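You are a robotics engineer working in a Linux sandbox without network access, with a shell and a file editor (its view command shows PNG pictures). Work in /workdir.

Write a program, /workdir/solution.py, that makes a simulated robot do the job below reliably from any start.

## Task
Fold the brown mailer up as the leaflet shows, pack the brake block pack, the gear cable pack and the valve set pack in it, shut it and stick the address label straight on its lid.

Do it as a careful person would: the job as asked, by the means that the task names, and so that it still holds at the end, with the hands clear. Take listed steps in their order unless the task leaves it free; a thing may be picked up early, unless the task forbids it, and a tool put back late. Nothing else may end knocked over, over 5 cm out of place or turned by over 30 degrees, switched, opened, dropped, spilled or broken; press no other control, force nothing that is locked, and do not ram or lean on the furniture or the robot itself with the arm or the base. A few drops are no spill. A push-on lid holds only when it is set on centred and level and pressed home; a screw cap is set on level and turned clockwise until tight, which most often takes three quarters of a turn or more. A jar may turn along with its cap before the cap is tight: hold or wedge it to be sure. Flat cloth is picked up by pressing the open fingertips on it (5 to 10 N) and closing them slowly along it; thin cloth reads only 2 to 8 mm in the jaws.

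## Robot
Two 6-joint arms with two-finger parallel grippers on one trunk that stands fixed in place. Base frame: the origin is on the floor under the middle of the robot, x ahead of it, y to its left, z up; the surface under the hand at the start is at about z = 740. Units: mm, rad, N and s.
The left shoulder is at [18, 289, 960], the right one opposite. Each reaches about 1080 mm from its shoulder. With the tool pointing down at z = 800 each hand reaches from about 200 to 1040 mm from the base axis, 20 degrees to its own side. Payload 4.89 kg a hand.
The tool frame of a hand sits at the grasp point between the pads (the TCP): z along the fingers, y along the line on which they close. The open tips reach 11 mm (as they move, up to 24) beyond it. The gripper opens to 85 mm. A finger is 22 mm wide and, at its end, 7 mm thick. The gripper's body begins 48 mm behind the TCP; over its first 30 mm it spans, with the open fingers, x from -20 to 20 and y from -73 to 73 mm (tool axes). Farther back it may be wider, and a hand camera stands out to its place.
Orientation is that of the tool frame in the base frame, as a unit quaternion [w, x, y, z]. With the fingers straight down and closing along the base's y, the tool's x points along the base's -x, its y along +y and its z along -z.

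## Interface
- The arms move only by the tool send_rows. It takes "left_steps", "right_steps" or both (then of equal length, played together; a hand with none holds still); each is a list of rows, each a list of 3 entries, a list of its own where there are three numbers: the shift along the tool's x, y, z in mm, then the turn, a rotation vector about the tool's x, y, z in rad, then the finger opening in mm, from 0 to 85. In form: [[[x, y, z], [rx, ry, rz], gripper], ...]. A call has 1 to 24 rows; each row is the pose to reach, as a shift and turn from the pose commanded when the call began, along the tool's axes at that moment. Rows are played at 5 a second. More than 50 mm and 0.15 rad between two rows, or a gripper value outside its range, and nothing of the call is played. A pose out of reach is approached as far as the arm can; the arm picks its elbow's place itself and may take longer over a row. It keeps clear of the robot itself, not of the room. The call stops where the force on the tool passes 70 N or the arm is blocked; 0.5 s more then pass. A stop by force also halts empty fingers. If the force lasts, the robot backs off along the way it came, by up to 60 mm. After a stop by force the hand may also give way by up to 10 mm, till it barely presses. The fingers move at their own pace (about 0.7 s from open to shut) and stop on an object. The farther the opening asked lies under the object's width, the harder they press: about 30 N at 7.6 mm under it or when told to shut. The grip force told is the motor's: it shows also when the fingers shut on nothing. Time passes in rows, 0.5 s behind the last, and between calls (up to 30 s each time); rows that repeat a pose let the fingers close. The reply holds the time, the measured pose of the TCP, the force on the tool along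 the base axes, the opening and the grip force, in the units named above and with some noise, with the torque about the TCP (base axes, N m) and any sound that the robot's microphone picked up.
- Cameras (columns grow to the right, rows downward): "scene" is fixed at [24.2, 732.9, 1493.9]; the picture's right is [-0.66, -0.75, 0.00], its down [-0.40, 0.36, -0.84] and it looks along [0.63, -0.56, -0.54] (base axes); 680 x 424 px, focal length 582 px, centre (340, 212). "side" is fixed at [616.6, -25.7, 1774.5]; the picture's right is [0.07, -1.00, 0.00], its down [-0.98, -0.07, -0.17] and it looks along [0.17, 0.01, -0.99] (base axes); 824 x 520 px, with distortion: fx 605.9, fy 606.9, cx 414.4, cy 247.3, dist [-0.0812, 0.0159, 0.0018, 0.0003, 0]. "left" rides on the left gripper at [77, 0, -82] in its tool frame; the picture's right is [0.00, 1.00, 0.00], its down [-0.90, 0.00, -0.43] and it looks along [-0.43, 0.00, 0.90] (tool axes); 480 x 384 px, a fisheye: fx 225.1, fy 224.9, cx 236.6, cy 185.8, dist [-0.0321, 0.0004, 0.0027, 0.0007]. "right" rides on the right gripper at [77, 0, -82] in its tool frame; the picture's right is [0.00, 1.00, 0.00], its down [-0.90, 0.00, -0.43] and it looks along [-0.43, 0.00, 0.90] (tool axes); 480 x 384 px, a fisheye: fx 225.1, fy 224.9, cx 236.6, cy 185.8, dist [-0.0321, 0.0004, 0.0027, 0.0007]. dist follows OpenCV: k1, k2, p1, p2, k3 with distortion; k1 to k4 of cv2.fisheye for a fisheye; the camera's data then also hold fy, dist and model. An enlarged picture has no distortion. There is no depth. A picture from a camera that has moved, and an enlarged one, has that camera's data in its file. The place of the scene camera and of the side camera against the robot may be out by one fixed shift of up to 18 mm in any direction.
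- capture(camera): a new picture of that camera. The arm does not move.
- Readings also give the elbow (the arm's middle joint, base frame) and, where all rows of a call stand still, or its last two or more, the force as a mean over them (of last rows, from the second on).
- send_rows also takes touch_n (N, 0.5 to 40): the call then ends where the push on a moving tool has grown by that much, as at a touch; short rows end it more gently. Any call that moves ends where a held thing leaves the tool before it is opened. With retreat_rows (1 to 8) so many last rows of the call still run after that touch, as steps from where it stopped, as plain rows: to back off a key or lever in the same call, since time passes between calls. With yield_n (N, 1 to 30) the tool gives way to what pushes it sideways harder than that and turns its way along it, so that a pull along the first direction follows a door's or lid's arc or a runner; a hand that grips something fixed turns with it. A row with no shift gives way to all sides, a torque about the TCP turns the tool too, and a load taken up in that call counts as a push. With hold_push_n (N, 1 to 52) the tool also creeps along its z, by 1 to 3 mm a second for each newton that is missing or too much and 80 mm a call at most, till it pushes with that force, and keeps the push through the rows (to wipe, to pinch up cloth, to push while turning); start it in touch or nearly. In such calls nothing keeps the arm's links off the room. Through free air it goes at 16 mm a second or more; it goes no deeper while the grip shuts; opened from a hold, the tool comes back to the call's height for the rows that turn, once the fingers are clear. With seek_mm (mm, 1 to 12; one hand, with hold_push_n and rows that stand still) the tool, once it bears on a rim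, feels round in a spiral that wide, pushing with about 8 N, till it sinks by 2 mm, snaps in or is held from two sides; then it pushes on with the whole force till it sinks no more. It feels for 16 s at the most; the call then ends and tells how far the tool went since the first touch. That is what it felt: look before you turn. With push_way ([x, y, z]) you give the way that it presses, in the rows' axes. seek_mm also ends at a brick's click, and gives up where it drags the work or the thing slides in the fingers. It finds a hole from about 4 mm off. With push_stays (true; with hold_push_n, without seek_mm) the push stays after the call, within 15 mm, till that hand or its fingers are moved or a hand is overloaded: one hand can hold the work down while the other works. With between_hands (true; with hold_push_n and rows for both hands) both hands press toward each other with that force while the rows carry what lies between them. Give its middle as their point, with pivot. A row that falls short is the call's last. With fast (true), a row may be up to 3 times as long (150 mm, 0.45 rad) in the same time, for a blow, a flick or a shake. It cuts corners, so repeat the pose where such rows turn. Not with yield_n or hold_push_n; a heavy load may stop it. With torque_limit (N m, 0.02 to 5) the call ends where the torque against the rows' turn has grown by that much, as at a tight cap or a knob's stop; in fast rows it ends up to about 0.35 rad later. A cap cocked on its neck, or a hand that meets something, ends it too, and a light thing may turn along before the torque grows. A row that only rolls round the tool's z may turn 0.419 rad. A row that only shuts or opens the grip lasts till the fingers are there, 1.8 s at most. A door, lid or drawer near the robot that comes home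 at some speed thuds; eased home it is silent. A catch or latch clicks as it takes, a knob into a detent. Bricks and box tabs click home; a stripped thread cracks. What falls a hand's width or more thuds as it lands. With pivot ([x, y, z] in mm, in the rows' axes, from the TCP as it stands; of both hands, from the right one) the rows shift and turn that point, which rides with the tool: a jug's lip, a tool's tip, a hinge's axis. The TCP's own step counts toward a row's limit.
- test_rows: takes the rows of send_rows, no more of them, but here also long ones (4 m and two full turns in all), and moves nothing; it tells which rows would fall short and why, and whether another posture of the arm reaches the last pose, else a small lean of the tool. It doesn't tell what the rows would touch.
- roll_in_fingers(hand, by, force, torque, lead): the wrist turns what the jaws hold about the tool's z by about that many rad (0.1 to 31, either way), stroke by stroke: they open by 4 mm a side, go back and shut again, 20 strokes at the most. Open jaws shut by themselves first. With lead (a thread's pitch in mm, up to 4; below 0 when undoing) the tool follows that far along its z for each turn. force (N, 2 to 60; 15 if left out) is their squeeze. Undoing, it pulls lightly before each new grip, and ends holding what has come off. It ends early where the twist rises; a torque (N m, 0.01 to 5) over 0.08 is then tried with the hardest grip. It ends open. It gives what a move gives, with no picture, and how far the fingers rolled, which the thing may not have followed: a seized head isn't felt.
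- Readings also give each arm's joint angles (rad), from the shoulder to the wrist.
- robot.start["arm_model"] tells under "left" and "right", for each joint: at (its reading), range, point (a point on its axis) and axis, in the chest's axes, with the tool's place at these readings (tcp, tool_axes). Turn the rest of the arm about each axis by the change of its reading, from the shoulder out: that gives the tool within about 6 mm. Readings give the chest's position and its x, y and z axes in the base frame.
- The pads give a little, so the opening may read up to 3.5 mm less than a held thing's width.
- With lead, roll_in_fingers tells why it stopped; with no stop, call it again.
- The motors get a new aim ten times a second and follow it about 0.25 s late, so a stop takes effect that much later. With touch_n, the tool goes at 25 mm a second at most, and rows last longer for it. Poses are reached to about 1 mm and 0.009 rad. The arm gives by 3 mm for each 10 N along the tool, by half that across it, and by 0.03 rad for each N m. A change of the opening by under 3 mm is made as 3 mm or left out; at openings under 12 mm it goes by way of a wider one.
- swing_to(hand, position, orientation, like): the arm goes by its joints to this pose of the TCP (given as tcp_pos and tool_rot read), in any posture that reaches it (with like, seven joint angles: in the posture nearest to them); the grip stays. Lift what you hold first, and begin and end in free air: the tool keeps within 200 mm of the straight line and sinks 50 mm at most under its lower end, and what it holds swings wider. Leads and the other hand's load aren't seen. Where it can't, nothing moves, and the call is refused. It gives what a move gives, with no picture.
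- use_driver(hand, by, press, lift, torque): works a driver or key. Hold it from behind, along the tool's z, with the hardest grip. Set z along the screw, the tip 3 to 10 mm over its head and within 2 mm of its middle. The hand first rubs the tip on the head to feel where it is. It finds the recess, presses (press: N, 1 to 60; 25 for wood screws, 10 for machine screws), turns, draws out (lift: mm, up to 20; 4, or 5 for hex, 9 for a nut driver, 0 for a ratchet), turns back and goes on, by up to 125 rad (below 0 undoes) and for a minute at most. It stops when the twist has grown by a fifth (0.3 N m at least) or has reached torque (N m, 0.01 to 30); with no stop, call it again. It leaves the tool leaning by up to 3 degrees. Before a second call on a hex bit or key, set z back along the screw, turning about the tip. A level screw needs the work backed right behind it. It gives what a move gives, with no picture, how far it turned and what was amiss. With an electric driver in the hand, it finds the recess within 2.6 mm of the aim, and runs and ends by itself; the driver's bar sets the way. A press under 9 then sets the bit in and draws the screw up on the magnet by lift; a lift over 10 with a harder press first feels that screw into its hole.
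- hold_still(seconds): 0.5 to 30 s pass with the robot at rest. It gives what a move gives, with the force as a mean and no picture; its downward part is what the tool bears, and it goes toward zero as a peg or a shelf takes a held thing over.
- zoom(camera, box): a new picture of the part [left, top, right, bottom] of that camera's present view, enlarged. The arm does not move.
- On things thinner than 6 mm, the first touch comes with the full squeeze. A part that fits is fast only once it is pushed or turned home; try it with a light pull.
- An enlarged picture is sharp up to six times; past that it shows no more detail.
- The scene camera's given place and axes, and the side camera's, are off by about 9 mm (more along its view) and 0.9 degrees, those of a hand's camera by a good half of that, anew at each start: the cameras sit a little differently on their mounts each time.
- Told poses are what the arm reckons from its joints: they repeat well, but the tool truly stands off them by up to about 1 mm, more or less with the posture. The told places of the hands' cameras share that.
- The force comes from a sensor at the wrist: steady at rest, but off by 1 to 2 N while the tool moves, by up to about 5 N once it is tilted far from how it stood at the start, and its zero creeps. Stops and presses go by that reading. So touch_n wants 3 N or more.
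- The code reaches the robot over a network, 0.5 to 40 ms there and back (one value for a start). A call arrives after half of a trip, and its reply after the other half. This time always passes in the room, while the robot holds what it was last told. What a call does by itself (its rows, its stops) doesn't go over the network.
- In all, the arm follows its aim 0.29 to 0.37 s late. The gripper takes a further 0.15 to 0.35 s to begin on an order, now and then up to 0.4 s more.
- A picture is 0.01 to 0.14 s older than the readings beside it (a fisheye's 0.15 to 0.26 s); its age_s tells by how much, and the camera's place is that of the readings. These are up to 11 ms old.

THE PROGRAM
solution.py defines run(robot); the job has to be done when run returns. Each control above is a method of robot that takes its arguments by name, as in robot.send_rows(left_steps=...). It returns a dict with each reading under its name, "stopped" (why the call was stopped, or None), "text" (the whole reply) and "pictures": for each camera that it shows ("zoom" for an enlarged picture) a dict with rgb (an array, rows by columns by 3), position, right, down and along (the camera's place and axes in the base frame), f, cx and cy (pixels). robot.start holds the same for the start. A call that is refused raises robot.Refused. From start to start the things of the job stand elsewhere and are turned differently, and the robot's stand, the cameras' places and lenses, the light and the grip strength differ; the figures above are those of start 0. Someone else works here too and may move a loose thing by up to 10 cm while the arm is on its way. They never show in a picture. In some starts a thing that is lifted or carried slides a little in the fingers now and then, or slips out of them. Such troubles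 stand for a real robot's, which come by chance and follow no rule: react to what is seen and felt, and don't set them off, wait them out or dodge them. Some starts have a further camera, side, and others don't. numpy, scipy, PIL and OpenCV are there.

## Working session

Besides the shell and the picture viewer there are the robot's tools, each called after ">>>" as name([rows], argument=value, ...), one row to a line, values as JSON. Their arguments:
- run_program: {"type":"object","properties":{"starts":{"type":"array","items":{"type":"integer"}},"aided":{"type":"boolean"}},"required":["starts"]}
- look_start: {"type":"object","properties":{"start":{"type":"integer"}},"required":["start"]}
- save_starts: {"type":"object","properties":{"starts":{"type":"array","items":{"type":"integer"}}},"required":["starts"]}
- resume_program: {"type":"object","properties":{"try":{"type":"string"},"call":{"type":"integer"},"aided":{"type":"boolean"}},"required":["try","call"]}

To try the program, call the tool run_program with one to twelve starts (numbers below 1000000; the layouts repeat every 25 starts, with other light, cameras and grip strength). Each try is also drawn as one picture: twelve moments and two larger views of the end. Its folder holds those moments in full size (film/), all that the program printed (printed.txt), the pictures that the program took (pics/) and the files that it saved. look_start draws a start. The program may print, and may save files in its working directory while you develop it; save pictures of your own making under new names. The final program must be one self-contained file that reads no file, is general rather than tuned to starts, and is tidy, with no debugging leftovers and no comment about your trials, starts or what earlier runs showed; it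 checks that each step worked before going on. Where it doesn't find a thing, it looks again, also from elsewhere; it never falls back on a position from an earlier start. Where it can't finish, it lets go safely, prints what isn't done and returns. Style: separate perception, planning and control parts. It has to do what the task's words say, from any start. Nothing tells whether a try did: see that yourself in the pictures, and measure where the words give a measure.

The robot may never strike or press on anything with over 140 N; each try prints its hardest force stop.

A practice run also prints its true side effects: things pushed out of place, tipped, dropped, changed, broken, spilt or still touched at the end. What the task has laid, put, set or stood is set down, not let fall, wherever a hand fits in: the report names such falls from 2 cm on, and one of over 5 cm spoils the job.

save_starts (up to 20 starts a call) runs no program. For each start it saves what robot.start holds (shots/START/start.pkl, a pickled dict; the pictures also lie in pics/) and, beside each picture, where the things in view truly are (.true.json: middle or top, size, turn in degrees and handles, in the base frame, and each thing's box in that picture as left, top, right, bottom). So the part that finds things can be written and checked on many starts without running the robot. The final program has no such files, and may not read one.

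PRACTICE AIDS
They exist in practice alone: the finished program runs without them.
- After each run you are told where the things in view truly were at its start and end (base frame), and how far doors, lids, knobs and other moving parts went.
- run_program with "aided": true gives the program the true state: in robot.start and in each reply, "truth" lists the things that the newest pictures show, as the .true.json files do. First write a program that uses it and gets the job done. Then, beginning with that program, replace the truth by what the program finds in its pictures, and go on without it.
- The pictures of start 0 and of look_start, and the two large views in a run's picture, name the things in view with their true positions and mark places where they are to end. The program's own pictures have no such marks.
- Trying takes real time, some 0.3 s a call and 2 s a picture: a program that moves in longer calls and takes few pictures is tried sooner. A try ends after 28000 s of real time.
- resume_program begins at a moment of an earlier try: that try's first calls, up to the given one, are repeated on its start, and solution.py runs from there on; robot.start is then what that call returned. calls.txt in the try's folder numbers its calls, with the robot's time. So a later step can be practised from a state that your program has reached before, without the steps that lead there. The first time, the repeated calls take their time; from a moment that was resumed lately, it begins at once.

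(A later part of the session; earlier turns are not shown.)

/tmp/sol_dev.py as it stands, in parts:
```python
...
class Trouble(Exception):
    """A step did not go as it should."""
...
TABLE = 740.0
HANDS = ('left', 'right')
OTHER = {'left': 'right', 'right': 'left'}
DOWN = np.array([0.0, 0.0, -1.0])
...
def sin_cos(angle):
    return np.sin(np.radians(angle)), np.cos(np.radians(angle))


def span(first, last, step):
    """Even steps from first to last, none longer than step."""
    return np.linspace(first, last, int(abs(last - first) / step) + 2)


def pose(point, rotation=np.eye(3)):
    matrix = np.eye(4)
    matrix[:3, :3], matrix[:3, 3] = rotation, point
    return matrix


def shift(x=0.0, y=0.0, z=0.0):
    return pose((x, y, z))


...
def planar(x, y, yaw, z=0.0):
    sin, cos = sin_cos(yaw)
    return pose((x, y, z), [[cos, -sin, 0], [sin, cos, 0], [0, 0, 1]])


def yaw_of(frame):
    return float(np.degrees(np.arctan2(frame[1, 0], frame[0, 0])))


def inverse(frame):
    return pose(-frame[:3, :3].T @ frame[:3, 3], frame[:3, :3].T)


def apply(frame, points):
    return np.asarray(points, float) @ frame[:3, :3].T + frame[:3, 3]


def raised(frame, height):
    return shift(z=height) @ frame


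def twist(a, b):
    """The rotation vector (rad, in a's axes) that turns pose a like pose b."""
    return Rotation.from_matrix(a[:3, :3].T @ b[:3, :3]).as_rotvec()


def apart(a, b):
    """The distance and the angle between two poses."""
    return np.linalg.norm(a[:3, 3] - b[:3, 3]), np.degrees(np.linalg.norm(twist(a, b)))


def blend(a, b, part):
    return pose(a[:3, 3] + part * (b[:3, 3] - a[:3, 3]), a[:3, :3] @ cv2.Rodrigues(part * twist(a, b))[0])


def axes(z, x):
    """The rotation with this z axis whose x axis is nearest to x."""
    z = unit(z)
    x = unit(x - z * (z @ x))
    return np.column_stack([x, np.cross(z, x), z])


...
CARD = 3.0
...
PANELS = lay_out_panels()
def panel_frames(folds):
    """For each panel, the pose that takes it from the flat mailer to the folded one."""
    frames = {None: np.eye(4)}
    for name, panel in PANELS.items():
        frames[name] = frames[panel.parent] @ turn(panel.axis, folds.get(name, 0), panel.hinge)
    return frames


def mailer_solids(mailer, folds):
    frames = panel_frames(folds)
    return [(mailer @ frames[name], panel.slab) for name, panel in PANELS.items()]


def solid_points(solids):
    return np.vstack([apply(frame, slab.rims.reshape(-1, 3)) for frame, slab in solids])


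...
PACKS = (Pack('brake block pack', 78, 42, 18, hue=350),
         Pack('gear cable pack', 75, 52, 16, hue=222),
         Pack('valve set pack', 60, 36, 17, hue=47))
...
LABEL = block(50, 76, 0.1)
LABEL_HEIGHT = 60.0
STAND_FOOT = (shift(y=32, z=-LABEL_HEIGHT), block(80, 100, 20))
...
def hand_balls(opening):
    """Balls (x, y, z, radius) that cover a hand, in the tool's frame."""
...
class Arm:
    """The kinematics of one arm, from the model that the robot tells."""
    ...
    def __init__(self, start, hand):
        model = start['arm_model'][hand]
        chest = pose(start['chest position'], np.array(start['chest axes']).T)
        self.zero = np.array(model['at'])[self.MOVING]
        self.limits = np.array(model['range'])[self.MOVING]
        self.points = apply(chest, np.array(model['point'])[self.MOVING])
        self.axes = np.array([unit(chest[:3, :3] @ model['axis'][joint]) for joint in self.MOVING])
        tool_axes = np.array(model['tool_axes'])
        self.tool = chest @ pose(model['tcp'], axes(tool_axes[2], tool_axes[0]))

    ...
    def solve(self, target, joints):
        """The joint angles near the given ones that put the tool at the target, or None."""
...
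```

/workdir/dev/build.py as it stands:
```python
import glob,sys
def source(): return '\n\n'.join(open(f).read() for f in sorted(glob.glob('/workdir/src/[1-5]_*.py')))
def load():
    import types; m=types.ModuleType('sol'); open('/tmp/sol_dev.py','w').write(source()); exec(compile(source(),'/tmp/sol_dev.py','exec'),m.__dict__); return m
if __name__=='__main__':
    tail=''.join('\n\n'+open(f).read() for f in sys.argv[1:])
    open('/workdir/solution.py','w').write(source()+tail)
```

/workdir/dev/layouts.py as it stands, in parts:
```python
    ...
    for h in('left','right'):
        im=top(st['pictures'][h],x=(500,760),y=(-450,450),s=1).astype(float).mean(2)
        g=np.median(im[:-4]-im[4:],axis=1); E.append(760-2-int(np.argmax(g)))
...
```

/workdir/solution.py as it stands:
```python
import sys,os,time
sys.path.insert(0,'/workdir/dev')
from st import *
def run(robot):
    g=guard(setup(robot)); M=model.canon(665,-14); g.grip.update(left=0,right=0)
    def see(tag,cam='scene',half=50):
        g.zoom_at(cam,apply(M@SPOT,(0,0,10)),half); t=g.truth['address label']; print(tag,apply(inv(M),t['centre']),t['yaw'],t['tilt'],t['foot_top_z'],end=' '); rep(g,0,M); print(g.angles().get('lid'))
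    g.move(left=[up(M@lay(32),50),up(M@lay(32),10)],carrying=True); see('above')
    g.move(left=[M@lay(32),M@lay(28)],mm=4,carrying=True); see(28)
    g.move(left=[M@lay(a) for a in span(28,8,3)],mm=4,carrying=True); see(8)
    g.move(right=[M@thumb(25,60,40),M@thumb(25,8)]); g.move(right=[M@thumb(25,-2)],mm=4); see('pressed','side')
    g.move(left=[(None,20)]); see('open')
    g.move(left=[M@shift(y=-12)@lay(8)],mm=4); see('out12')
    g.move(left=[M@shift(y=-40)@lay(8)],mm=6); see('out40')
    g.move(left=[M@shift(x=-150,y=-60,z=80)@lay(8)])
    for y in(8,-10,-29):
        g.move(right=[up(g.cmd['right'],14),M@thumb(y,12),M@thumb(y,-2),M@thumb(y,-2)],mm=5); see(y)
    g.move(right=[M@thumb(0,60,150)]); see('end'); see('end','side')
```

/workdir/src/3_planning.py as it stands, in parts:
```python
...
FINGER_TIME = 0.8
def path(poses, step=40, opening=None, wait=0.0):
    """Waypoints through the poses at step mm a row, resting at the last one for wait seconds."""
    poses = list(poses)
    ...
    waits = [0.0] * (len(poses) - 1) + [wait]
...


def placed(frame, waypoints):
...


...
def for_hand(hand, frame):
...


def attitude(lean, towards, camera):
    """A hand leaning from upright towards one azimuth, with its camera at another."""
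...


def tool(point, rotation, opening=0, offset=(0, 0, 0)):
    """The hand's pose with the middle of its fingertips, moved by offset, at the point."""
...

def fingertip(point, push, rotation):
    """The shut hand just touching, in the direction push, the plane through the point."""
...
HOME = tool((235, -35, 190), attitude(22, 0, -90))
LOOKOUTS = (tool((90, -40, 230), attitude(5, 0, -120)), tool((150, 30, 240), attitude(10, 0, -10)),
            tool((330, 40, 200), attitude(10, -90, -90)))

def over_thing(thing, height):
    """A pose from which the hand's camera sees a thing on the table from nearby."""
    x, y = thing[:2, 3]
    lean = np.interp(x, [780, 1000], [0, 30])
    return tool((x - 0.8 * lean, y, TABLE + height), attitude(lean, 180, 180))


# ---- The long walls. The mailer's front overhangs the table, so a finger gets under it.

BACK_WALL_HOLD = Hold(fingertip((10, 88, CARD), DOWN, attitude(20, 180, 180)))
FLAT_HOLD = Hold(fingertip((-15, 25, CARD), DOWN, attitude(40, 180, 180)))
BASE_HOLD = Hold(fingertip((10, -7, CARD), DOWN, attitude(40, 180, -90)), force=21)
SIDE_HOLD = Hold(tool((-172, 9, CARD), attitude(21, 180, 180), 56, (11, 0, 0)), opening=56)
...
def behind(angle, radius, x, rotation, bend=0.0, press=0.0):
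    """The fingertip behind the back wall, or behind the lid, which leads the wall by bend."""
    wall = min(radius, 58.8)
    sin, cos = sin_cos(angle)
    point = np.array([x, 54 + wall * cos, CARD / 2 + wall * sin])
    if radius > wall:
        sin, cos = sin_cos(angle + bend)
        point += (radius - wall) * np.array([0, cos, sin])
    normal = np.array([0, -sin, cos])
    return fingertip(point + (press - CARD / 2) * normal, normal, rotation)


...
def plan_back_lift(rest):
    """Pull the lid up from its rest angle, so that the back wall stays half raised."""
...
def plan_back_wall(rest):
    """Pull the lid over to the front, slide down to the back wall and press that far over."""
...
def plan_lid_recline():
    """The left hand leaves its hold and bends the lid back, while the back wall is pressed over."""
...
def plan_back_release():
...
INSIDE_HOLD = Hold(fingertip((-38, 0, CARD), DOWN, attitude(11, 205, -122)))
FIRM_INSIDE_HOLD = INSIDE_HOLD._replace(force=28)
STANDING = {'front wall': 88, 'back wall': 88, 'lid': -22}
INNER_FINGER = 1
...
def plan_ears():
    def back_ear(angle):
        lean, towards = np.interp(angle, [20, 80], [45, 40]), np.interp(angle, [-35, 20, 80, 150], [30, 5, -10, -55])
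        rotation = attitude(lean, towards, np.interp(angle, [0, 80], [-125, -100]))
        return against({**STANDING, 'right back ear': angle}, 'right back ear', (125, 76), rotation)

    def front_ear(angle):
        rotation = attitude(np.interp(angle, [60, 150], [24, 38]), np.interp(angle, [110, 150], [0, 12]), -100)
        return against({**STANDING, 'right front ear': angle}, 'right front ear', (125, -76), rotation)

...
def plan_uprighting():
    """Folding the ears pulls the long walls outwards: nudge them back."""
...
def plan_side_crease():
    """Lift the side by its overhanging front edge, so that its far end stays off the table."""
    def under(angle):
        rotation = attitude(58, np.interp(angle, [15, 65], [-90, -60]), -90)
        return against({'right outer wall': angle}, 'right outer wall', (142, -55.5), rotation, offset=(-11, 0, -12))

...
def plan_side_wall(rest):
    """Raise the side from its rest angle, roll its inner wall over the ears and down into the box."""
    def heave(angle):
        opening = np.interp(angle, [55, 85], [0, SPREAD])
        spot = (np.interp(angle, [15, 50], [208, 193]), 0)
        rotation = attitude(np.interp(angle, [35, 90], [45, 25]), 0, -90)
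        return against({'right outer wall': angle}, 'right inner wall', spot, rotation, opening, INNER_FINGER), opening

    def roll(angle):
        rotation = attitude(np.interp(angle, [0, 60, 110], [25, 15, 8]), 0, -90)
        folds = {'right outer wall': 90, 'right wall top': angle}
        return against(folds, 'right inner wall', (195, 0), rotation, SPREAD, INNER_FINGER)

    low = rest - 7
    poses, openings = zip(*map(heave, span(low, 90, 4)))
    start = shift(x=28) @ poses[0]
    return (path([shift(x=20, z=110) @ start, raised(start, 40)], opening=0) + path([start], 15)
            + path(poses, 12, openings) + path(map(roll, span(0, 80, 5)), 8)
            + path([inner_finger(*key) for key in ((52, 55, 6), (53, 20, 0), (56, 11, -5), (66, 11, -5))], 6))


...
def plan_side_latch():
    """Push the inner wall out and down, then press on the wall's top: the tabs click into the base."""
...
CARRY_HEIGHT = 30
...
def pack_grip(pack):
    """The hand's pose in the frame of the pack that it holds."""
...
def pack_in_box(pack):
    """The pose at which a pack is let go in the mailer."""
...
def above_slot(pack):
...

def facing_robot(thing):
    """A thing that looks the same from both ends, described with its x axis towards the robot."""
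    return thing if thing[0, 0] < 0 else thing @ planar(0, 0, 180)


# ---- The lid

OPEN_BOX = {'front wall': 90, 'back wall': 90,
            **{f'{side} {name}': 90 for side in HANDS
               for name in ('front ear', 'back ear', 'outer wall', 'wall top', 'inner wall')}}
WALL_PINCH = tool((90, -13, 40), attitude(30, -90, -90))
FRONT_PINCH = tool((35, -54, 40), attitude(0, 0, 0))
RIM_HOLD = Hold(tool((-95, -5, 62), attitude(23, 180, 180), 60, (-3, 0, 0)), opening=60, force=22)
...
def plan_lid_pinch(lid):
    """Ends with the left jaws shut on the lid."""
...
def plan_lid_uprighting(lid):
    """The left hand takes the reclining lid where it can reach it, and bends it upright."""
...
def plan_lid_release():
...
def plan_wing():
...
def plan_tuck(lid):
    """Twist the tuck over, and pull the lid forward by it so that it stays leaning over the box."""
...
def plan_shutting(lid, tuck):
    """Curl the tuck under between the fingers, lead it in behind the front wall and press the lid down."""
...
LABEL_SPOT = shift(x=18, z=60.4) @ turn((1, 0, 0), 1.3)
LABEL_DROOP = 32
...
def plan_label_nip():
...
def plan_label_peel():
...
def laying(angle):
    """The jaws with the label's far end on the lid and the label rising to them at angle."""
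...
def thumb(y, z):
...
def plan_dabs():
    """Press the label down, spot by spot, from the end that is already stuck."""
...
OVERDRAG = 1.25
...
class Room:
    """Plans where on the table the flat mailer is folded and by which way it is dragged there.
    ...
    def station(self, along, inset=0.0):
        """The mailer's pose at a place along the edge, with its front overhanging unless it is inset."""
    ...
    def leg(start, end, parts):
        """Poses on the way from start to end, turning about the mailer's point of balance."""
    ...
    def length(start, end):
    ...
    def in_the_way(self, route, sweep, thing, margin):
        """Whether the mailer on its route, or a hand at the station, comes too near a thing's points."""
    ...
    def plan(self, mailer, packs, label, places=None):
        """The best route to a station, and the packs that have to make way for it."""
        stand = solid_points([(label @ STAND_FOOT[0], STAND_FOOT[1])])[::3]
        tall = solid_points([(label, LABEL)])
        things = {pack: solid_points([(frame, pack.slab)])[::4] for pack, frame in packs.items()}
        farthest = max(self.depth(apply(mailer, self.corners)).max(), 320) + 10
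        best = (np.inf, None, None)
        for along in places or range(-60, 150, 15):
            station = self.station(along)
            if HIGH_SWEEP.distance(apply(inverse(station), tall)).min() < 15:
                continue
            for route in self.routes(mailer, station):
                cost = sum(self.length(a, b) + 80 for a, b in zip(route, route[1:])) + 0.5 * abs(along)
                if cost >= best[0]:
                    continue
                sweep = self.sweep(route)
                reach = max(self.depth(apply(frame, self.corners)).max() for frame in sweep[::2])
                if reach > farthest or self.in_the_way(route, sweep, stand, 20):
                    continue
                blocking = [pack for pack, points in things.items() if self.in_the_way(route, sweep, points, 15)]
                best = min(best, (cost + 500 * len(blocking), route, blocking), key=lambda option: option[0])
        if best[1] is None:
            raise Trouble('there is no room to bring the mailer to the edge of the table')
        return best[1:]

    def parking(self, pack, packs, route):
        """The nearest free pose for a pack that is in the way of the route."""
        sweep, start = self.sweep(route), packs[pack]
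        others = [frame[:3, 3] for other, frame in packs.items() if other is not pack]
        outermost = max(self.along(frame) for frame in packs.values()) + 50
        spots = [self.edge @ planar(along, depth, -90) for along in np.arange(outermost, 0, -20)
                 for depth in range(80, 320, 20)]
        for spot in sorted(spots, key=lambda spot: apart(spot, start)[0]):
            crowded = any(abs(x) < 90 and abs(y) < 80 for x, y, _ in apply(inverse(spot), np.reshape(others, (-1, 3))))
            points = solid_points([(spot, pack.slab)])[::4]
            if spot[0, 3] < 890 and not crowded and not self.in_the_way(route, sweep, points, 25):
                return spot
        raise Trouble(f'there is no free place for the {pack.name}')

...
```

```bash
cd /workdir; python3 - <<'E'
f='src/3_planning.py'; s=open(f).read()
a=s.index('def over_thing('); b=s.index('# ---- The long walls')
s=s[:a]+'''def over_thing(thing, height):
    """A pose from which the hand's camera sees a thing on the table from nearby."""
    x, y = thing[:2, 3]
    lean = np.interp(x, [780, 1000], [0, 30])
    return tool((x - 2 * lean, y, TABLE + height), attitude(lean, 180, 180))


'''+s[b:]
a=s.index('def facing_robot('); b=s.index('# ---- The lid')
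s=s[:a]+'''def grips(pack, frame):
    """The pack's pose as seen from either end, the one with the hand's camera towards the robot first."""
    return sorted((frame, frame @ planar(0, 0, 180)), key=lambda end: end[0, 0] + 0.3 * end[1, 0])


def shoving_poses(pack, frame):
    """Ways to set the shut fingertips on the middle of a pack."""
    top = apply(frame, (0, 0, pack.height))
    return [fingertip(top, DOWN, attitude(lean, towards, camera))
            for lean, towards, camera in ((10, 180, 180), (25, 180, 180), (25, -135, -135), (35, 180, -120),
                                          (35, -90, -90), (35, -135, -60))]


def plan_carry(pack, start):
    """The pack's way, in the mailer's frame: low over the table, round the lid and up over the side wall."""
    lifted = raised(start, CARRY_HEIGHT)
    aside = shift(x=max(0, 260 - start[0, 3])) @ lifted
    return [lifted, aside, pose((260, 0, CARRY_HEIGHT), start[:3, :3]), planar(175, 0, -90, CARRY_HEIGHT),
            planar(165, 0, -90, 78), raised(above_slot(pack), 15)]


def hand_gap(frame, opening, points):
    """How near a hand at this pose comes to the points."""
    balls = hand_balls(opening)
    return (np.linalg.norm(apply(frame, balls[:, :3])[:, None] - points, axis=2) - balls[:, 3:]).min()


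'''+s[b:]
a=s.index('    def parking(')
s=s[:a]+'''    def parking(self, pack, packs, mailer, suits):
        """The nearest pose that suits, to which a pack can be shoved without meeting anything."""
        start = packs[pack]
        others = [(frame, other.slab) for other, frame in packs.items() if other is not pack]
        outermost = max(self.along(frame) for frame in packs.values()) + 50
        offsets = sorted(product(range(-200, 201, 15), repeat=2), key=lambda offset: np.hypot(*offset))
        for x, y in offsets[1:]:
            spot = shift(x, y) @ start
            if self.along(spot) > outermost or self.depth(spot[:3, 3]) < 65:
                continue
            way = [solid_points([(blend(start, spot, part), pack.slab)])[::4] for part in np.linspace(0, 1, 7)]
            gaps = [min(slab.distance(apply(inverse(frame), points)).min() for frame, slab in others + mailer)
                    for points in way]
            if min(gaps) >= min(10, gaps[0] - 1) and gaps[-1] > 30 and suits(spot):
                return spot
        raise Trouble(f'there is no free place for the {pack.name}')

    def packing_station(self, packs, label):
        """A pose for the erected box, wholly on the table, between the packs and the label."""
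        wish = min(self.along(frame) for frame in packs.values()) - 250
        least = self.along(label) + 220
        return self.station(np.clip(np.clip(0, least, wish) if least < wish else least, -60, 60), inset=39)

    def stroke(self, mailer, goal, folds):
        """For each hand, the fingertip's points for one drag of the mailer towards the goal.

        The fingertips slip on the card, so they go farther than the mailer is to go.
        """
        frames = panel_frames({**folds, 'base': 0})
        flat = [panel.slab for name, panel in PANELS.items() if frames[name][2, 2] > 0.99]

        def inside(points, margin):
            return np.min([slab.distance(points) for slab in flat], axis=0) < -margin

        spots = np.array([(x, y, CARD) for x in range(-200, 201, 10) for y in range(-100, 251, 10)], float)
        spots = spots[inside(spots, 20)]
        for longest in (130, 70, 35):
            part = min(1.0, longest / max(self.length(mailer, goal), 1))
            poses = self.leg(mailer, goal, np.linspace(0, part * OVERDRAG, 14))
            slip = inverse(self.leg(mailer, goal, [part])[0]) @ poses[-1]
            tracks = np.stack([apply(frame, spots[inside(apply(slip, spots), 5)]) for frame in poses], axis=1)
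            tracks = tracks[(self.depth(tracks).min(axis=1) > 15) & (tracks[..., 0].max(axis=1) < 900)]
            offsets = tracks[:, None] - tracks[None]
            spread = np.minimum(offsets[..., 1].min(axis=2), 260) - 0.1 * np.abs(offsets[..., 0]).max(axis=2)
            if spread.max(initial=0) > 180:
                return dict(zip(HANDS, tracks[list(np.unravel_index(spread.argmax(), spread.shape))]))
        raise Trouble('the hands find no places to drag the mailer by')
'''
open(f,'w').write(s)
E
cat > src/2_perception.py <<'E'
# ======================================================================================
# Perception: from pictures to poses and fold angles
# ======================================================================================
# A thing is first searched for on a grid, by the colours under its points. Then its
# outline is fitted to the edges in the pictures.

Fit = namedtuple('Fit', 'values support')

CELL = 4
WHOLE_TABLE = (560, 1100, -700, 700)
ON_TABLE = (30, 30, 0, 0, 0, 15)


class Shot:
    """A white-balanced picture, its camera, and which of its pixels the robot does not hide."""

    def __init__(self, camera, picture, mount, balls):
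        self.camera = camera
        self.told = pose(picture['position'], axes(picture['along'], np.array(picture['right'])))
        self.frame = self.told @ mount
        self.focal = np.array([picture['f'], picture.get('fy', picture['f'])])
        self.centre = np.array([picture['cx'], picture['cy']])
        self.fisheye = picture['dist'] if picture.get('model') == 'fisheye' else None
        rgb = np.asarray(picture['rgb'], np.float32)
        self.size = rgb.shape[:2]
        self.seen = self.unhidden(balls)
        self.rgb = self.balanced(rgb)
        self.hue, self.saturation, _ = cv2.split(cv2.cvtColor(cv2.blur(self.rgb, (2, 2)), cv2.COLOR_RGB2HSV))

    def project(self, points, frame=None):
        local = apply(inverse(self.frame if frame is None else frame), points)
        if self.fisheye is None:
            return self.centre + self.focal * local[..., :2] / np.maximum(local[..., 2:], 1)
        radius = np.maximum(np.linalg.norm(local[..., :2], axis=-1, keepdims=True), 1e-9)
        angle = np.arctan2(radius, local[..., 2:])
        bent = angle * np.polyval([*self.fisheye[::-1], 1], np.minimum(angle, 1.4) ** 2)
        return self.centre + self.focal * local[..., :2] * bent / radius

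    def unhidden(self, balls):
        seen = np.ones(self.size, np.uint8)
        if self.fisheye is not None:
            rows, columns = np.indices(self.size)
            seen[np.hypot(columns - self.centre[0], rows - self.centre[1]) > self.focal[0]] = 0
        local = apply(inverse(self.frame), balls[:, :3])
        ring = np.array([(*sin_cos(angle), 0) for angle in range(0, 360, 30)])
        for ball, (x, y, z) in zip(balls, local):
            distance = np.linalg.norm((x, y, z))
            if z > 0 and distance > ball[3] + 15:
                radius = (ball[3] + 3) / np.sqrt(1 - (ball[3] / distance) ** 2)
                rim = radius * ring @ axes(ball[:3] - self.frame[:3, 3], self.frame[:3, 0] + 0.01).T
                cv2.fillPoly(seen, [np.clip(self.project(ball[:3] + rim), -3000, 3000).astype(np.int32)], 0)
        return seen > 0

    def balanced(self, rgb):
        """The picture scaled so that the bright greys, mostly the table, come out as 1."""
        pixels = rgb[self.seen] + 1
        greys = pixels[pixels.max(axis=1) < 1.35 * pixels.min(axis=1)]
        greys = greys if len(greys) > 500 else pixels
        brightness = greys.sum(axis=1)
        return rgb / np.median(greys[brightness >= np.percentile(brightness, 60)], axis=0)

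    @staticmethod
    def sample(image, pixels):
        pixels = pixels.astype(np.float32)
        return cv2.remap(image.astype(np.float32), pixels[..., 0], pixels[..., 1], cv2.INTER_LINEAR)

    def cover(self, solids, frame=None):
        """The pixels that the solids take up."""
        mask = np.zeros(self.size, np.uint8)
        for place, slab in solids:
            low, high = np.clip(self.project(apply(place, slab.rims), frame), -2000, 2000)
            for layer in np.linspace(low, high, int(slab.thickness / 1.5) + 1):
                cv2.fillPoly(mask, [np.rint(layer * 8).astype(np.int32)], 1, shift=3)
        return mask > 0

    def coloured(self, hue, within, saturation):
        return ((np.abs((self.hue - hue + 180) % 360 - 180) < within) & (self.saturation > saturation)
                & (self.rgb.max(axis=2) > 0.08))

    def pack_colour(self, pack):
        return self.coloured(pack.hue, 8, 0.62) if pack.hue < 90 else self.coloured(pack.hue, 18, 0.45)


class Look(namedtuple('Look', 'shot tone vote usable')):
    """A shot as it shows one thing.

    tone is higher on the thing than round it; vote is 1 where a pixel looks like the thing,
    -1 where it does not and 0 where it can't be told; usable marks where edges may be sought.
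    """


def card_look(shot):
    packs = np.any([shot.pack_colour(pack) for pack in PACKS], axis=0).astype(np.uint8)
    usable = shot.seen & ~(cv2.dilate(cv2.morphologyEx(packs, cv2.MORPH_OPEN, np.ones((2, 2))), np.ones((7, 7))) > 0)
    vote = np.where(shot.coloured(32, 16, 0.2), 1.0, -1.0) * usable
    return Look(shot, shot.rgb[..., 0] - shot.rgb[..., 2], vote, usable)


def pack_look(shot, pack):
    """The tone is the pack's own colour, with grey and the brown of the card taken out."""
    red, green, blue = cv2.split(shot.rgb)
    if pack.hue < 90:
        tone = (green - blue) - 0.5 * (red - blue)
    else:
        tone = blue - red if pack.hue < 300 else (red - green) - (green - blue)
    colour = cv2.morphologyEx(shot.pack_colour(pack).astype(np.uint8), cv2.MORPH_CLOSE, np.ones((5, 5)))
    return Look(shot, tone, np.where(colour, 1.0, -1.0) * shot.seen, shot.seen)


def label_look(shot):
    white = shot.rgb.min(axis=2)
    return Look(shot, white, np.clip((white - 0.4) * 5, -1, 1) * shot.seen, shot.seen)


def search(looks, points, weights, area, yaws):
    """The pose on the table at which the weighted points get the most votes, and their mean vote."""
    heights = np.round(points[:, 2] / 6) * 6
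    pad = int(np.linalg.norm(points[:, :2], axis=1).max() / CELL) + 1
    xs, ys = (np.arange(low - pad * CELL, high + pad * CELL, CELL) for low, high in (area[:2], area[2:]))
    layers = {}
    for height in set(heights):
        grid = np.stack(np.meshgrid(xs, ys, [TABLE + height], indexing='ij'), axis=-1)[:, :, 0]
        votes = np.array([look.shot.sample(look.vote, look.shot.project(grid)) for look in looks])
        layers[height] = votes.sum(axis=0) / np.maximum(np.abs(votes).sum(axis=0), 1)
    rows, columns = len(xs) - 2 * pad, len(ys) - 2 * pad
    best = (-np.inf, None)
    for yaw in yaws:
        cells = np.rint(apply(planar(0, 0, yaw), points)[:, :2] / CELL).astype(int) + pad
        score = np.zeros((rows, columns), np.float32)
        for (i, j), height, weight in zip(cells, heights, weights):
            score += weight * layers[height][i:i + rows, j:j + columns]
        _, top, _, (j, i) = cv2.minMaxLoc(score)
        if top > best[0]:
            best = (top, planar(xs[i + pad], ys[j + pad], yaw, TABLE))
    return best[1], best[0] / np.abs(weights).sum()


def around(thing, reach=130):
    x, y = thing[:2, 3]
    return x - reach, x + reach, y - reach, y + reach


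def grid_on(slab, spacing, inner, outer):
    """Points on a slab's top that lie between two distances outside its outline."""
    low, high = slab.corners.min(axis=0) - max(outer, 0), slab.corners.max(axis=0) + max(outer, 0)
    points = np.array([(x, y, slab.thickness) for x in span(low[0] + 3, high[0] - 3, spacing)
                       for y in span(low[1] + 3, high[1] - 3, spacing)])
    distance = slab.distance(points)
    return points[(distance > inner) & (distance < outer)]


def outline(shot, solids, frame):
    """Which rim points of the solids lie on their joint outline, with pixels and outward normals."""
    cover = shot.cover(solids, frame)
    indices, pixels, normals, first = [], [], [], 0
    for place, slab in solids:
        rims = shot.project(apply(place, slab.rims), frame)
        ahead = np.roll(rims[0], -1, axis=0) - rims[0]
        normal = ahead[:, ::-1] * (1, -1) / (np.linalg.norm(ahead, axis=1, keepdims=True) + 1e-9)
        normal *= np.sign((normal * (rims[0] - rims[0].mean(axis=0))).sum())
        count = rims.shape[1]
        outer = (((rims[1] - rims[0]) * normal).sum(axis=1) > 0) * count + np.arange(count)
        indices.append(first + outer)
        pixels.append(rims.reshape(-1, 2)[outer])
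        normals.append(normal)
        first += 2 * count
    indices, pixels, normals = map(np.concatenate, (indices, pixels, normals))
    across = shot.sample(cover, pixels[:, None] + normals[:, None] * np.array([-3, 1.8, 4])[:, None])
    keep = (across[:, 0] > 0.9) & (across[:, 1:] < 0.3).all(axis=1)
    return indices[keep], pixels[keep], normals[keep]


def edge_offsets(look, pixels, normals, reach, contrast):
    """How far along each normal the tone drops: NaN where it does not, inf where that can't be seen."""
    if not len(pixels):
        return np.zeros(0)
    steps = np.arange(-reach - 2.5, reach + 2.6, 0.5)
    line = pixels[:, None] + normals[:, None] * steps[:, None]
    tone = look.shot.sample(look.tone, line)
    means = np.lib.stride_tricks.sliding_window_view(tone, 4, axis=1).mean(axis=2)
    inside, outside, places = means[:, :-5], means[:, 5:], steps[4:-4]
    drop = inside - outside
    clear = (drop > 0.025) & (drop > contrast * inside) & (inside > 0.025)
    best = np.clip((drop * clear / (1 + (places / reach) ** 2)).argmax(axis=1), 1, len(places) - 2)
    before, peak, after = (drop[np.arange(len(best)), best + k] for k in (-1, 0, 1))
    offsets = places[best] + np.clip(0.25 * (after - before) / np.maximum(2 * peak - before - after, 1e-6), -0.5, 0.5)
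    offsets[~clear[np.arange(len(best)), best]] = np.nan
    offsets[look.shot.sample(look.usable, line).min(axis=1) < 0.99] = np.inf
    return offsets


def fit_outline(looks, model, spread, contrast, reaches=(10, 7, 4, 3)):
    """Fit the values, which start at 0 and may be off by about spread, to the edges in the looks.

    model(values) gives the solids and the cameras' poses. The support is the share of the
    visible outline that ends up on an edge.
    """
    spread = np.array(spread, float)
    values, support = np.zeros(len(spread)), 0.0
    for reach in reaches:
        solids, frames = model(values)
        marks, visible = [], 0
        for look, frame in zip(looks, frames):
            indices, pixels, normals = outline(look.shot, solids, frame)
            offsets = edge_offsets(look, pixels, normals, reach, contrast)
            found = np.isfinite(offsets)
            visible += np.count_nonzero(~np.isinf(offsets))
            marks.append((indices[found], pixels[found] + normals[found] * offsets[found, None], normals[found]))

        def misses(trial):
            trial_solids, trial_frames = model(trial)
            points = solid_points(trial_solids)
            return np.concatenate([((edges - look.shot.project(points[chosen], place)) * across).sum(axis=1)
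                                   for look, place, (chosen, edges, across) in zip(looks, trial_frames, marks)])

        miss = misses(values)
        if len(miss) < 12:
            return Fit(values, 0.0)
        slopes = np.column_stack([(miss - misses(values + 0.01 * step)) * 100 if step.any() else 0 * miss
                                  for step in np.diag(spread)])
        prior, step = values / np.maximum(spread, 1e-9), np.zeros(len(spread))
        for scale in np.geomspace(reach / 2, 0.6, 6):
            weighted = slopes.T / (1 + ((miss - slopes @ step) / scale) ** 2) ** 2
            step = np.linalg.solve(weighted @ slopes + 4 * np.eye(len(spread)), weighted @ miss - 4 * prior)
        values = values + step * spread
        support = np.count_nonzero(np.abs(miss - slopes @ step) < 1.5) / visible
    return Fit(values, support)


def nudge(values):
    """The pose for a shift and a rotation vector (degrees)."""
    return pose(values[:3], cv2.Rodrigues(np.radians(values[3:6]))[0])


def fit_thing(looks, frame, slab, spread, contrast):
    """A slab's pose near the frame, and the support for it."""
    cameras = [look.shot.frame for look in looks]
    fit = fit_outline(looks, lambda values: ([(frame @ nudge(values), slab)], cameras), spread, contrast)
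    return frame @ nudge(fit.values), fit.support


class Eyes:
    """Finds the things in shots. Each method gives None where it does not see its thing."""

    def __init__(self):
        self.mounts = {}

    def shot(self, camera, picture, balls):
        return Shot(camera, picture, self.mounts.get(camera, np.eye(4)), balls)

    def calibrate(self, shots, mailer):
        """Learn how the hands' cameras really sit, from several views of the flat mailer."""
        def mounts(values):
            return {hand: nudge(part) for hand, part in zip(HANDS, values[6:].reshape(2, 6))}

        def model(values):
            cameras = [shot.told @ mounts(values)[shot.camera] for shot in shots]
            return mailer_solids(mailer @ nudge(values), {}), cameras

        spread = ON_TABLE + 2 * (8, 8, 8, 1, 1, 1)
        fit = fit_outline([card_look(shot) for shot in shots], model, spread, 0.6, (12, 10, 7, 4, 3, 3))
        if fit.support < 0.75:
            return None
        self.mounts = mounts(fit.values)
        for shot in shots:
            shot.frame = shot.told @ self.mounts[shot.camera]
        return mailer @ nudge(fit.values)

    @staticmethod
    def search_mailer(looks, folds, area, yaws):
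        frames = panel_frames(folds)
        points = np.vstack([apply(frames[name], grid_on(panel.slab, 26, -np.inf, -2))
                            for name, panel in PANELS.items()])
        return search(looks, points, np.ones(len(points)), area, yaws)

    def flat_mailer(self, shots):
        """The rough pose of the flat mailer, wherever it lies."""
        mailer, score = self.search_mailer([card_look(shot) for shot in shots], {}, WHOLE_TABLE, range(0, 360, 4))
        return mailer if score > 0.55 else None

    def mailer(self, shots, near, guesses, loose):
        """The mailer's pose and folds, from the guess at its folds that suits the pictures best."""
        looks = [card_look(shot) for shot in shots]
        cameras = [shot.frame for shot in shots]

        def votes(mailer, folds):
            return sum(look.vote[look.shot.cover(mailer_solids(mailer, folds))].sum() for look in looks)

        def refine(mailer, folds):
            def state(values):
                bent = {name: folds.get(name, 0) + change for name, change in zip(loose, values[6:])}
                return mailer @ nudge(values), {**folds, **bent}

            fit = fit_outline(looks, lambda values: (mailer_solids(*state(values)), cameras),
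                              ON_TABLE + tuple(loose.values()), 0.6)
            return fit.support, *state(fit.values)

        best = refine(near, max(guesses, key=lambda folds: votes(near, folds)))
        if best[0] < 0.75:
            yaws = yaw_of(near) + np.arange(-45, 46, 3)
            fits = [refine(self.search_mailer(looks, folds, around(near), yaws)[0], folds) for folds in guesses]
            best = max(best, *fits, key=lambda fit: fit[0])
        return best[1:] if best[0] > 0.6 else None

    def pack(self, shots, pack, area=WHOLE_TABLE, floor=0.0):
        looks = [pack_look(shot, pack) for shot in shots]
        top, ring = grid_on(pack.slab, 9, -np.inf, -2), grid_on(pack.slab, 14, 6, 20)
        weights = np.concatenate([np.full(len(top), 2 / len(top)), np.full(len(ring), -1 / len(ring))])
        frame, score = search(looks, np.vstack([top, ring]) + (0, 0, floor), weights, area, range(0, 180, 6))
        if score < 0.3:
            return None
        frame, support = fit_thing(looks, raised(frame, floor), pack.slab, ON_TABLE, 0.5)
        return frame if support > 0.4 else None

    def label_on_stand(self, shots, area=WHOLE_TABLE):
        """The white label over its dark stand, whose foot lies towards the label's top."""
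        looks = [label_look(shot) for shot in shots]
        place, foot = STAND_FOOT
        dark = apply(place, grid_on(foot, 12, -np.inf, -2))
        groups = ((grid_on(LABEL, 10, -np.inf, -2), 1), (dark[LABEL.distance(dark) > 12], -1),
                  (apply(place, grid_on(foot, 20, 25, 50)), 0.7))
        points = np.vstack([group for group, _ in groups]) + (0, 0, LABEL_HEIGHT)
        weights = np.concatenate([np.full(len(group), weight / len(group)) for group, weight in groups])
        frame, score = search(looks, points, weights, area, range(0, 360, 6))
        if score < 0.5:
            return None
        frame, support = fit_thing(looks, raised(frame, LABEL_HEIGHT), LABEL, ON_TABLE, 0.08)
        return frame if support > 0.5 else None

    def label_near(self, shots, frame, spread):
        frame, support = fit_thing([label_look(shot) for shot in shots], frame, LABEL, spread, 0.2)
        return frame if support > 0.5 else None
E
cat > src/4_control.py <<'E'
# ======================================================================================
# Control: checked moves, touches and readings
# ======================================================================================

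class Rig:
    """Moves the hands through waypoints in the base frame and keeps the latest readings."""

    ROW_TIME = 0.2
    ROW_TURN = 7.5
    ROWS_A_CALL = 24
    STIFFNESS = 2.5

    def __init__(self, robot):
        self.robot = robot
        self.reading = robot.start
        self.arms = {hand: Arm(robot.start, hand) for hand in HANDS}
        self.commanded = {hand: self.measured(hand) for hand in HANDS}
        self.aim = dict(self.commanded)
        self.opening = {hand: min(85.0, self.width(hand)) for hand in HANDS}
        self.table_front = 550.0
        self.heard = ''
        self.at_rest = True

    def measured(self, hand):
        w, x, y, z = self.reading[f'{hand}_tool_rot']
        return pose(self.reading[f'{hand}_tcp_pos'], Rotation.from_quat([x, y, z, w]).as_matrix())

    def joints(self, hand):
        return np.array(self.reading[f'{hand}_joint angles'])[Arm.MOVING]

    def width(self, hand):
        return self.reading[f'{hand}_grip_width']

    def squeeze(self, hand):
        return self.reading[f'{hand}_finger_force']

    def lift_force(self, hand):
        return self.reading[f'{hand}_contact_force'][2]

    def balls(self):
        """Balls that cover both arms and hands as they stand."""
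        parts = []
        for hand in HANDS:
            fingers = hand_balls(self.width(hand))
            parts += [self.arms[hand].balls(self.joints(hand)),
                      np.column_stack([apply(self.measured(hand), fingers[:, :3]), fingers[:, 3]])]
        return np.vstack(parts)

    def picture(self, camera):
        """A picture is a little old when it comes, so the arms first come to rest."""
        if not self.at_rest:
            self.reading, self.at_rest = self.robot.hold_still(seconds=0.5), True
        return self.robot.capture(camera=camera)['pictures'][camera]

    def rows(self, start, opening, waypoints):
        """The poses and openings, one for each row, that lead through the waypoints."""
        rows = []
        for point in waypoints:
            distance, angle = apart(start, point.pose)
            count = max(1, int(np.ceil(max(distance / point.step, angle / self.ROW_TURN) - 1e-6)))
            goal = opening if point.opening is None else point.opening
            rows += [(blend(start, point.pose, part), opening + part * (goal - opening))
                     for part in np.arange(1, count + 1) / count]
            rows += [rows[-1]] * round(point.wait / self.ROW_TIME)
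            start, opening = point.pose, goal
        return rows

    def reaches(self, hand, target):
        joints = self.joints(hand)
        for part in np.linspace(0, 1, 7)[1:]:
            joints = self.arms[hand].solve(blend(self.aim[hand], target, part), joints)
            if joints is None:
                return False
        return joints[2] > 0.25

    def check(self, rows):
        """Refuse rows that are out of reach, or bring an arm to the table or to the other arm."""
        joints = {hand: self.joints(hand) for hand in HANDS}
        balls = {hand: self.arms[hand].balls(joints[hand]) for hand in HANDS}
        count = len(rows['left'])
        for index in (*range(1, count - 1, 2), count - 1):
            for hand in HANDS:
                solved = self.arms[hand].solve(rows[hand][index][0], joints[hand])
                if solved is None:
                    raise Trouble(f'a path is out of reach of the {hand} arm')
                if solved is not joints[hand]:
                    joints[hand], balls[hand] = solved, self.arms[hand].balls(solved)
                x, _, z, radius = balls[hand].T
                if (np.hypot(np.maximum(self.table_front - x, 0), np.maximum(z - TABLE, 0)) < radius + 5).any():
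                    raise Trouble(f'a path would bring the {hand} arm to the table')
            left, right = balls['left'], balls['right']
            if (np.linalg.norm(left[:, None, :3] - right[:, :3], axis=2) < left[:, 3:] + right[:, 3]).any():
                raise Trouble('a path would bring the arms together')

    def move(self, paths, **options):
        """Play the hands' paths together. Tells whether a touch that was asked for ended the move."""
        rows = self.in_step({hand: self.rows(self.aim[hand], self.opening[hand], paths.get(hand, []))
                             for hand in HANDS})
        self.check(rows)
        self.at_rest, resumed = False, 0
        while rows['left']:
            stop, played = self.send({hand: rows[hand][:self.ROWS_A_CALL] for hand in HANDS}, paths, options)
            rows = {hand: rows[hand][played:] for hand in HANDS}
            if not stop:
                continue
            if 'left the tool' in stop and resumed < 8:
                # This stop also comes when a finger leaves the card; the job checks its own grips.
                resumed += 1
                lead = {hand: self.rows(self.commanded[hand], rows[hand][0][1], path([rows[hand][0][0]], 20))
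                        for hand in HANDS}
                rows = {hand: first + rows[hand][1:] for hand, first in self.in_step(lead).items()}
                continue
            self.aim.update({hand: self.commanded[hand] for hand in paths})
            if 'touch_n' in options and 'asked' in stop:
                return True
            self.aim = dict(self.commanded)
            raise Trouble(stop)
        return False

    def in_step(self, rows):
        """Both hands' rows at one length: a hand that is done stays where it is."""
        count = max(map(len, rows.values()))
        last = {hand: rows[hand][-1] if rows[hand] else (self.aim[hand], self.opening[hand]) for hand in HANDS}
        return {hand: rows[hand] + [last[hand]] * (count - len(rows[hand])) for hand in HANDS}

    def send(self, rows, moving, options):
        """One call. Gives why it was stopped, if it was, and how many rows were completed."""
        steps = {}
        for hand in HANDS:
            here = self.commanded[hand]
            if hand in moving or not np.array_equal(here, rows[hand][0][0]):
                steps[f'{hand}_steps'] = [[apply(inverse(here), frame[:3, 3]).tolist(), twist(here, frame).tolist(),
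                                           float(np.clip(opening, 0, 85))] for frame, opening in rows[hand]]
        self.reading = self.robot.send_rows(**steps, **options)
        self.heard += ''.join(re.findall(r'heard:(.*)', self.reading['text']))
        stop, last = self.reading['stopped'], len(rows['left'])
        row = re.search(r'in row (\d+)', stop or '')
        last = min(int(row.group(1)), last) if row else last
        for hand in HANDS:
            self.aim[hand], self.opening[hand] = rows[hand][last - 1]
            self.commanded[hand] = self.measured(hand) if stop else self.aim[hand]
        if not stop:
            for hand in HANDS:
                if apart(self.aim[hand], self.measured(hand))[0] > 30:
                    raise Trouble(f'the {hand} hand did not get where it was sent')
        return stop, last - 1 if stop else last

    def grip(self, hand, opening):
        self.move({hand: path([self.aim[hand]], opening=opening, wait=FINGER_TIME)})

    def feel(self, hand, target, force=4):
        """Go slowly towards the target. Tells whether the hand touched something on its way."""
        return self.move({hand: path([target], 8)}, touch_n=force)

    def bear_down(self, hand, force, idle):
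        """Press down with about this force; idle is what the sensor read before the touch."""
        for _ in range(4):
            missing = force - (self.lift_force(hand) - idle)
            if abs(missing) < 0.12 * force:
                return
            self.move({hand: path([raised(self.aim[hand], -missing / self.STIFFNESS)], 4, wait=0.2)})
        if abs(force - (self.lift_force(hand) - idle)) > 0.4 * force:
            raise Trouble(f'the {hand} hand finds nothing firm to press on')
E
cat > src/5_job.py <<'E'
# ======================================================================================
# The job: its steps, each checked and tried again if need be
# ======================================================================================

TRIES = 4
CRUISE_HEIGHT = 260


def both(name, angle):
    return {f'{side} {name}': angle for side in HANDS}


class Job:
    """Keeps what is known of the things, and does the steps of the job."""

    def __init__(self, robot):
        self.rig = Rig(robot)
        self.eyes = Eyes()
        self.room = None
        self.mailer, self.folds = None, {}
        self.station = None
        self.packs = {}
        self.label = None
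        self.carried = None

    def steps(self):
        return [('find the things', self.survey),
                ('bring the mailer to the edge of the table', self.bring_to_edge),
                ('fold the front wall', self.fold_front_wall),
                ('fold the back wall', self.fold_back_wall),
                ('fold the ears', self.fold_ears),
                ('fold the side walls', self.fold_side_walls),
                ('put the packs in', self.pack_all),
                ('fold the wings and the tuck', self.fold_lid),
                ('shut the lid', self.shut_lid),
                ('stick the label on', self.stick_label)]

    # ---- Looking

    def shots(self, cameras=HANDS):
        pictures = {camera: self.rig.picture(camera) for camera in cameras}
        return [self.eyes.shot(camera, picture, self.rig.balls()) for camera, picture in pictures.items()]

    def stance(self):
        """A frame near the mailer, square to the robot, in which the places to look from are given."""
        x, y = (720, 0) if self.mailer is None else self.mailer[:2, 3]
        return planar(np.clip(x, 620, 760), np.clip(y, -120, 120), -90, TABLE)

    def home(self, hand):
        return path([self.stance() @ for_hand(hand, HOME)], opening=0)

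    def go_home(self, hands=HANDS):
        """The hands rise, then go to the sides of the mailer. Neither may be under or round anything."""
        paths = {}
        for hand in hands:
            here, home = self.rig.aim[hand], self.home(hand)
            paths[hand] = path([raised(here, max(0, home[0].pose[2, 3] - 40 - here[2, 3]))]) + home
        self.rig.move(paths)

    def views(self, hands=HANDS):
        """Shots from one lookout after the other, for as long as they are asked for."""
        for lookout, hand in product(LOOKOUTS, hands):
            self.rig.move({hand: path([self.stance() @ for_hand(hand, lookout)])})
            shots = self.shots([hand])
            self.rig.move({hand: self.home(hand)})
            yield shots

    def find(self, what, detect, shots, hands=HANDS):
        """What detect finds in the shots, or else in further ones from elsewhere."""
        found = detect(shots)
        if found is None:
            self.go_home(hands)
            for more in self.views(hands):
                found = detect(more)
                if found is not None:
                    break
            else:
                raise Trouble(f'the {what} is not to be seen')
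        return found

    def look(self, guesses=(), hands=HANDS):
        """Measure the mailer's pose and folds. guesses are changes that its folds may have undergone."""
        loose = {name: 4 for name in PANELS if 'wall' in name or 'ear' in name or name in ('lid', 'tuck')
                 if abs(self.folds.get(name, 0)) > 10}
        loose.update({name: 15 for guess in guesses for name in guess})
        guesses = [{**self.folds, **guess} for guess in guesses] + [self.folds]
        self.mailer, self.folds = self.find(
            'mailer', lambda shots: self.eyes.mailer(shots, self.mailer, guesses, loose), self.shots(hands), hands)

    def survey(self):
        """Find all the things, calibrate the hands' cameras on the flat mailer and feel for the table's edge."""
        start = [self.eyes.shot(camera, self.rig.robot.start['pictures'][camera], self.rig.balls())
                 for camera in (*HANDS, 'scene')]
        for _ in range(TRIES):
            self.mailer = self.find('mailer', self.eyes.flat_mailer, start)
            self.go_home()
            start = self.shots()
            shots = start + [shot for more in self.views() for shot in more]
            mailer = self.eyes.calibrate(shots, self.find('mailer', self.eyes.flat_mailer, start))
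            if mailer is not None:
                break
        else:
            raise Trouble('the views of the mailer do not agree')
        self.mailer = mailer
        self.label = self.find('label', self.eyes.label_on_stand, shots)
        for pack in PACKS:
            self.packs[pack] = self.find(pack.name, lambda some: self.eyes.pack(some, pack), shots)
        left, right = (self.feel_edge(hand) for hand in HANDS)
        yaw = np.degrees(np.arctan2(*(right - left)[1::-1]))
        self.room = Room(planar(np.interp(0, [right[1], left[1]], [right[0], left[0]]), 0, yaw, TABLE))
        self.rig.table_front = min(left[0], right[0])

    def feel_edge(self, hand):
        """A point on the table's front edge, beside the mailer."""
        points = solid_points(mailer_solids(self.mailer, {}))
        front = points[points[:, 0] < points[:, 0].min() + 110, 1]
        y = max(front.max() + 45, 150) if hand == 'left' else min(front.min() - 45, -150)

        def probe(x, z):
            return tool((x, y, TABLE + z), attitude(0, 0, 180))

        for x in points[:, 0].min() - np.array([60, 130, 200]):
            x = min(x, 620)
            self.rig.move({hand: path([probe(x, 130), probe(x, 30)])})
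            if not self.rig.feel(hand, probe(x, -12)) and self.rig.feel(hand, probe(x + 260, -12)):
                edge = self.rig.measured(hand)[0, 3] + 11
                self.rig.move({hand: path([probe(edge - 40, -12), probe(edge - 40, 130)]) + self.home(hand)})
                return np.array([edge, y])
            self.rig.move({hand: path([raised(self.rig.aim[hand], 130)])})
        raise Trouble('the edge of the table is not to be felt')

    # ---- Moving the mailer and shoving packs

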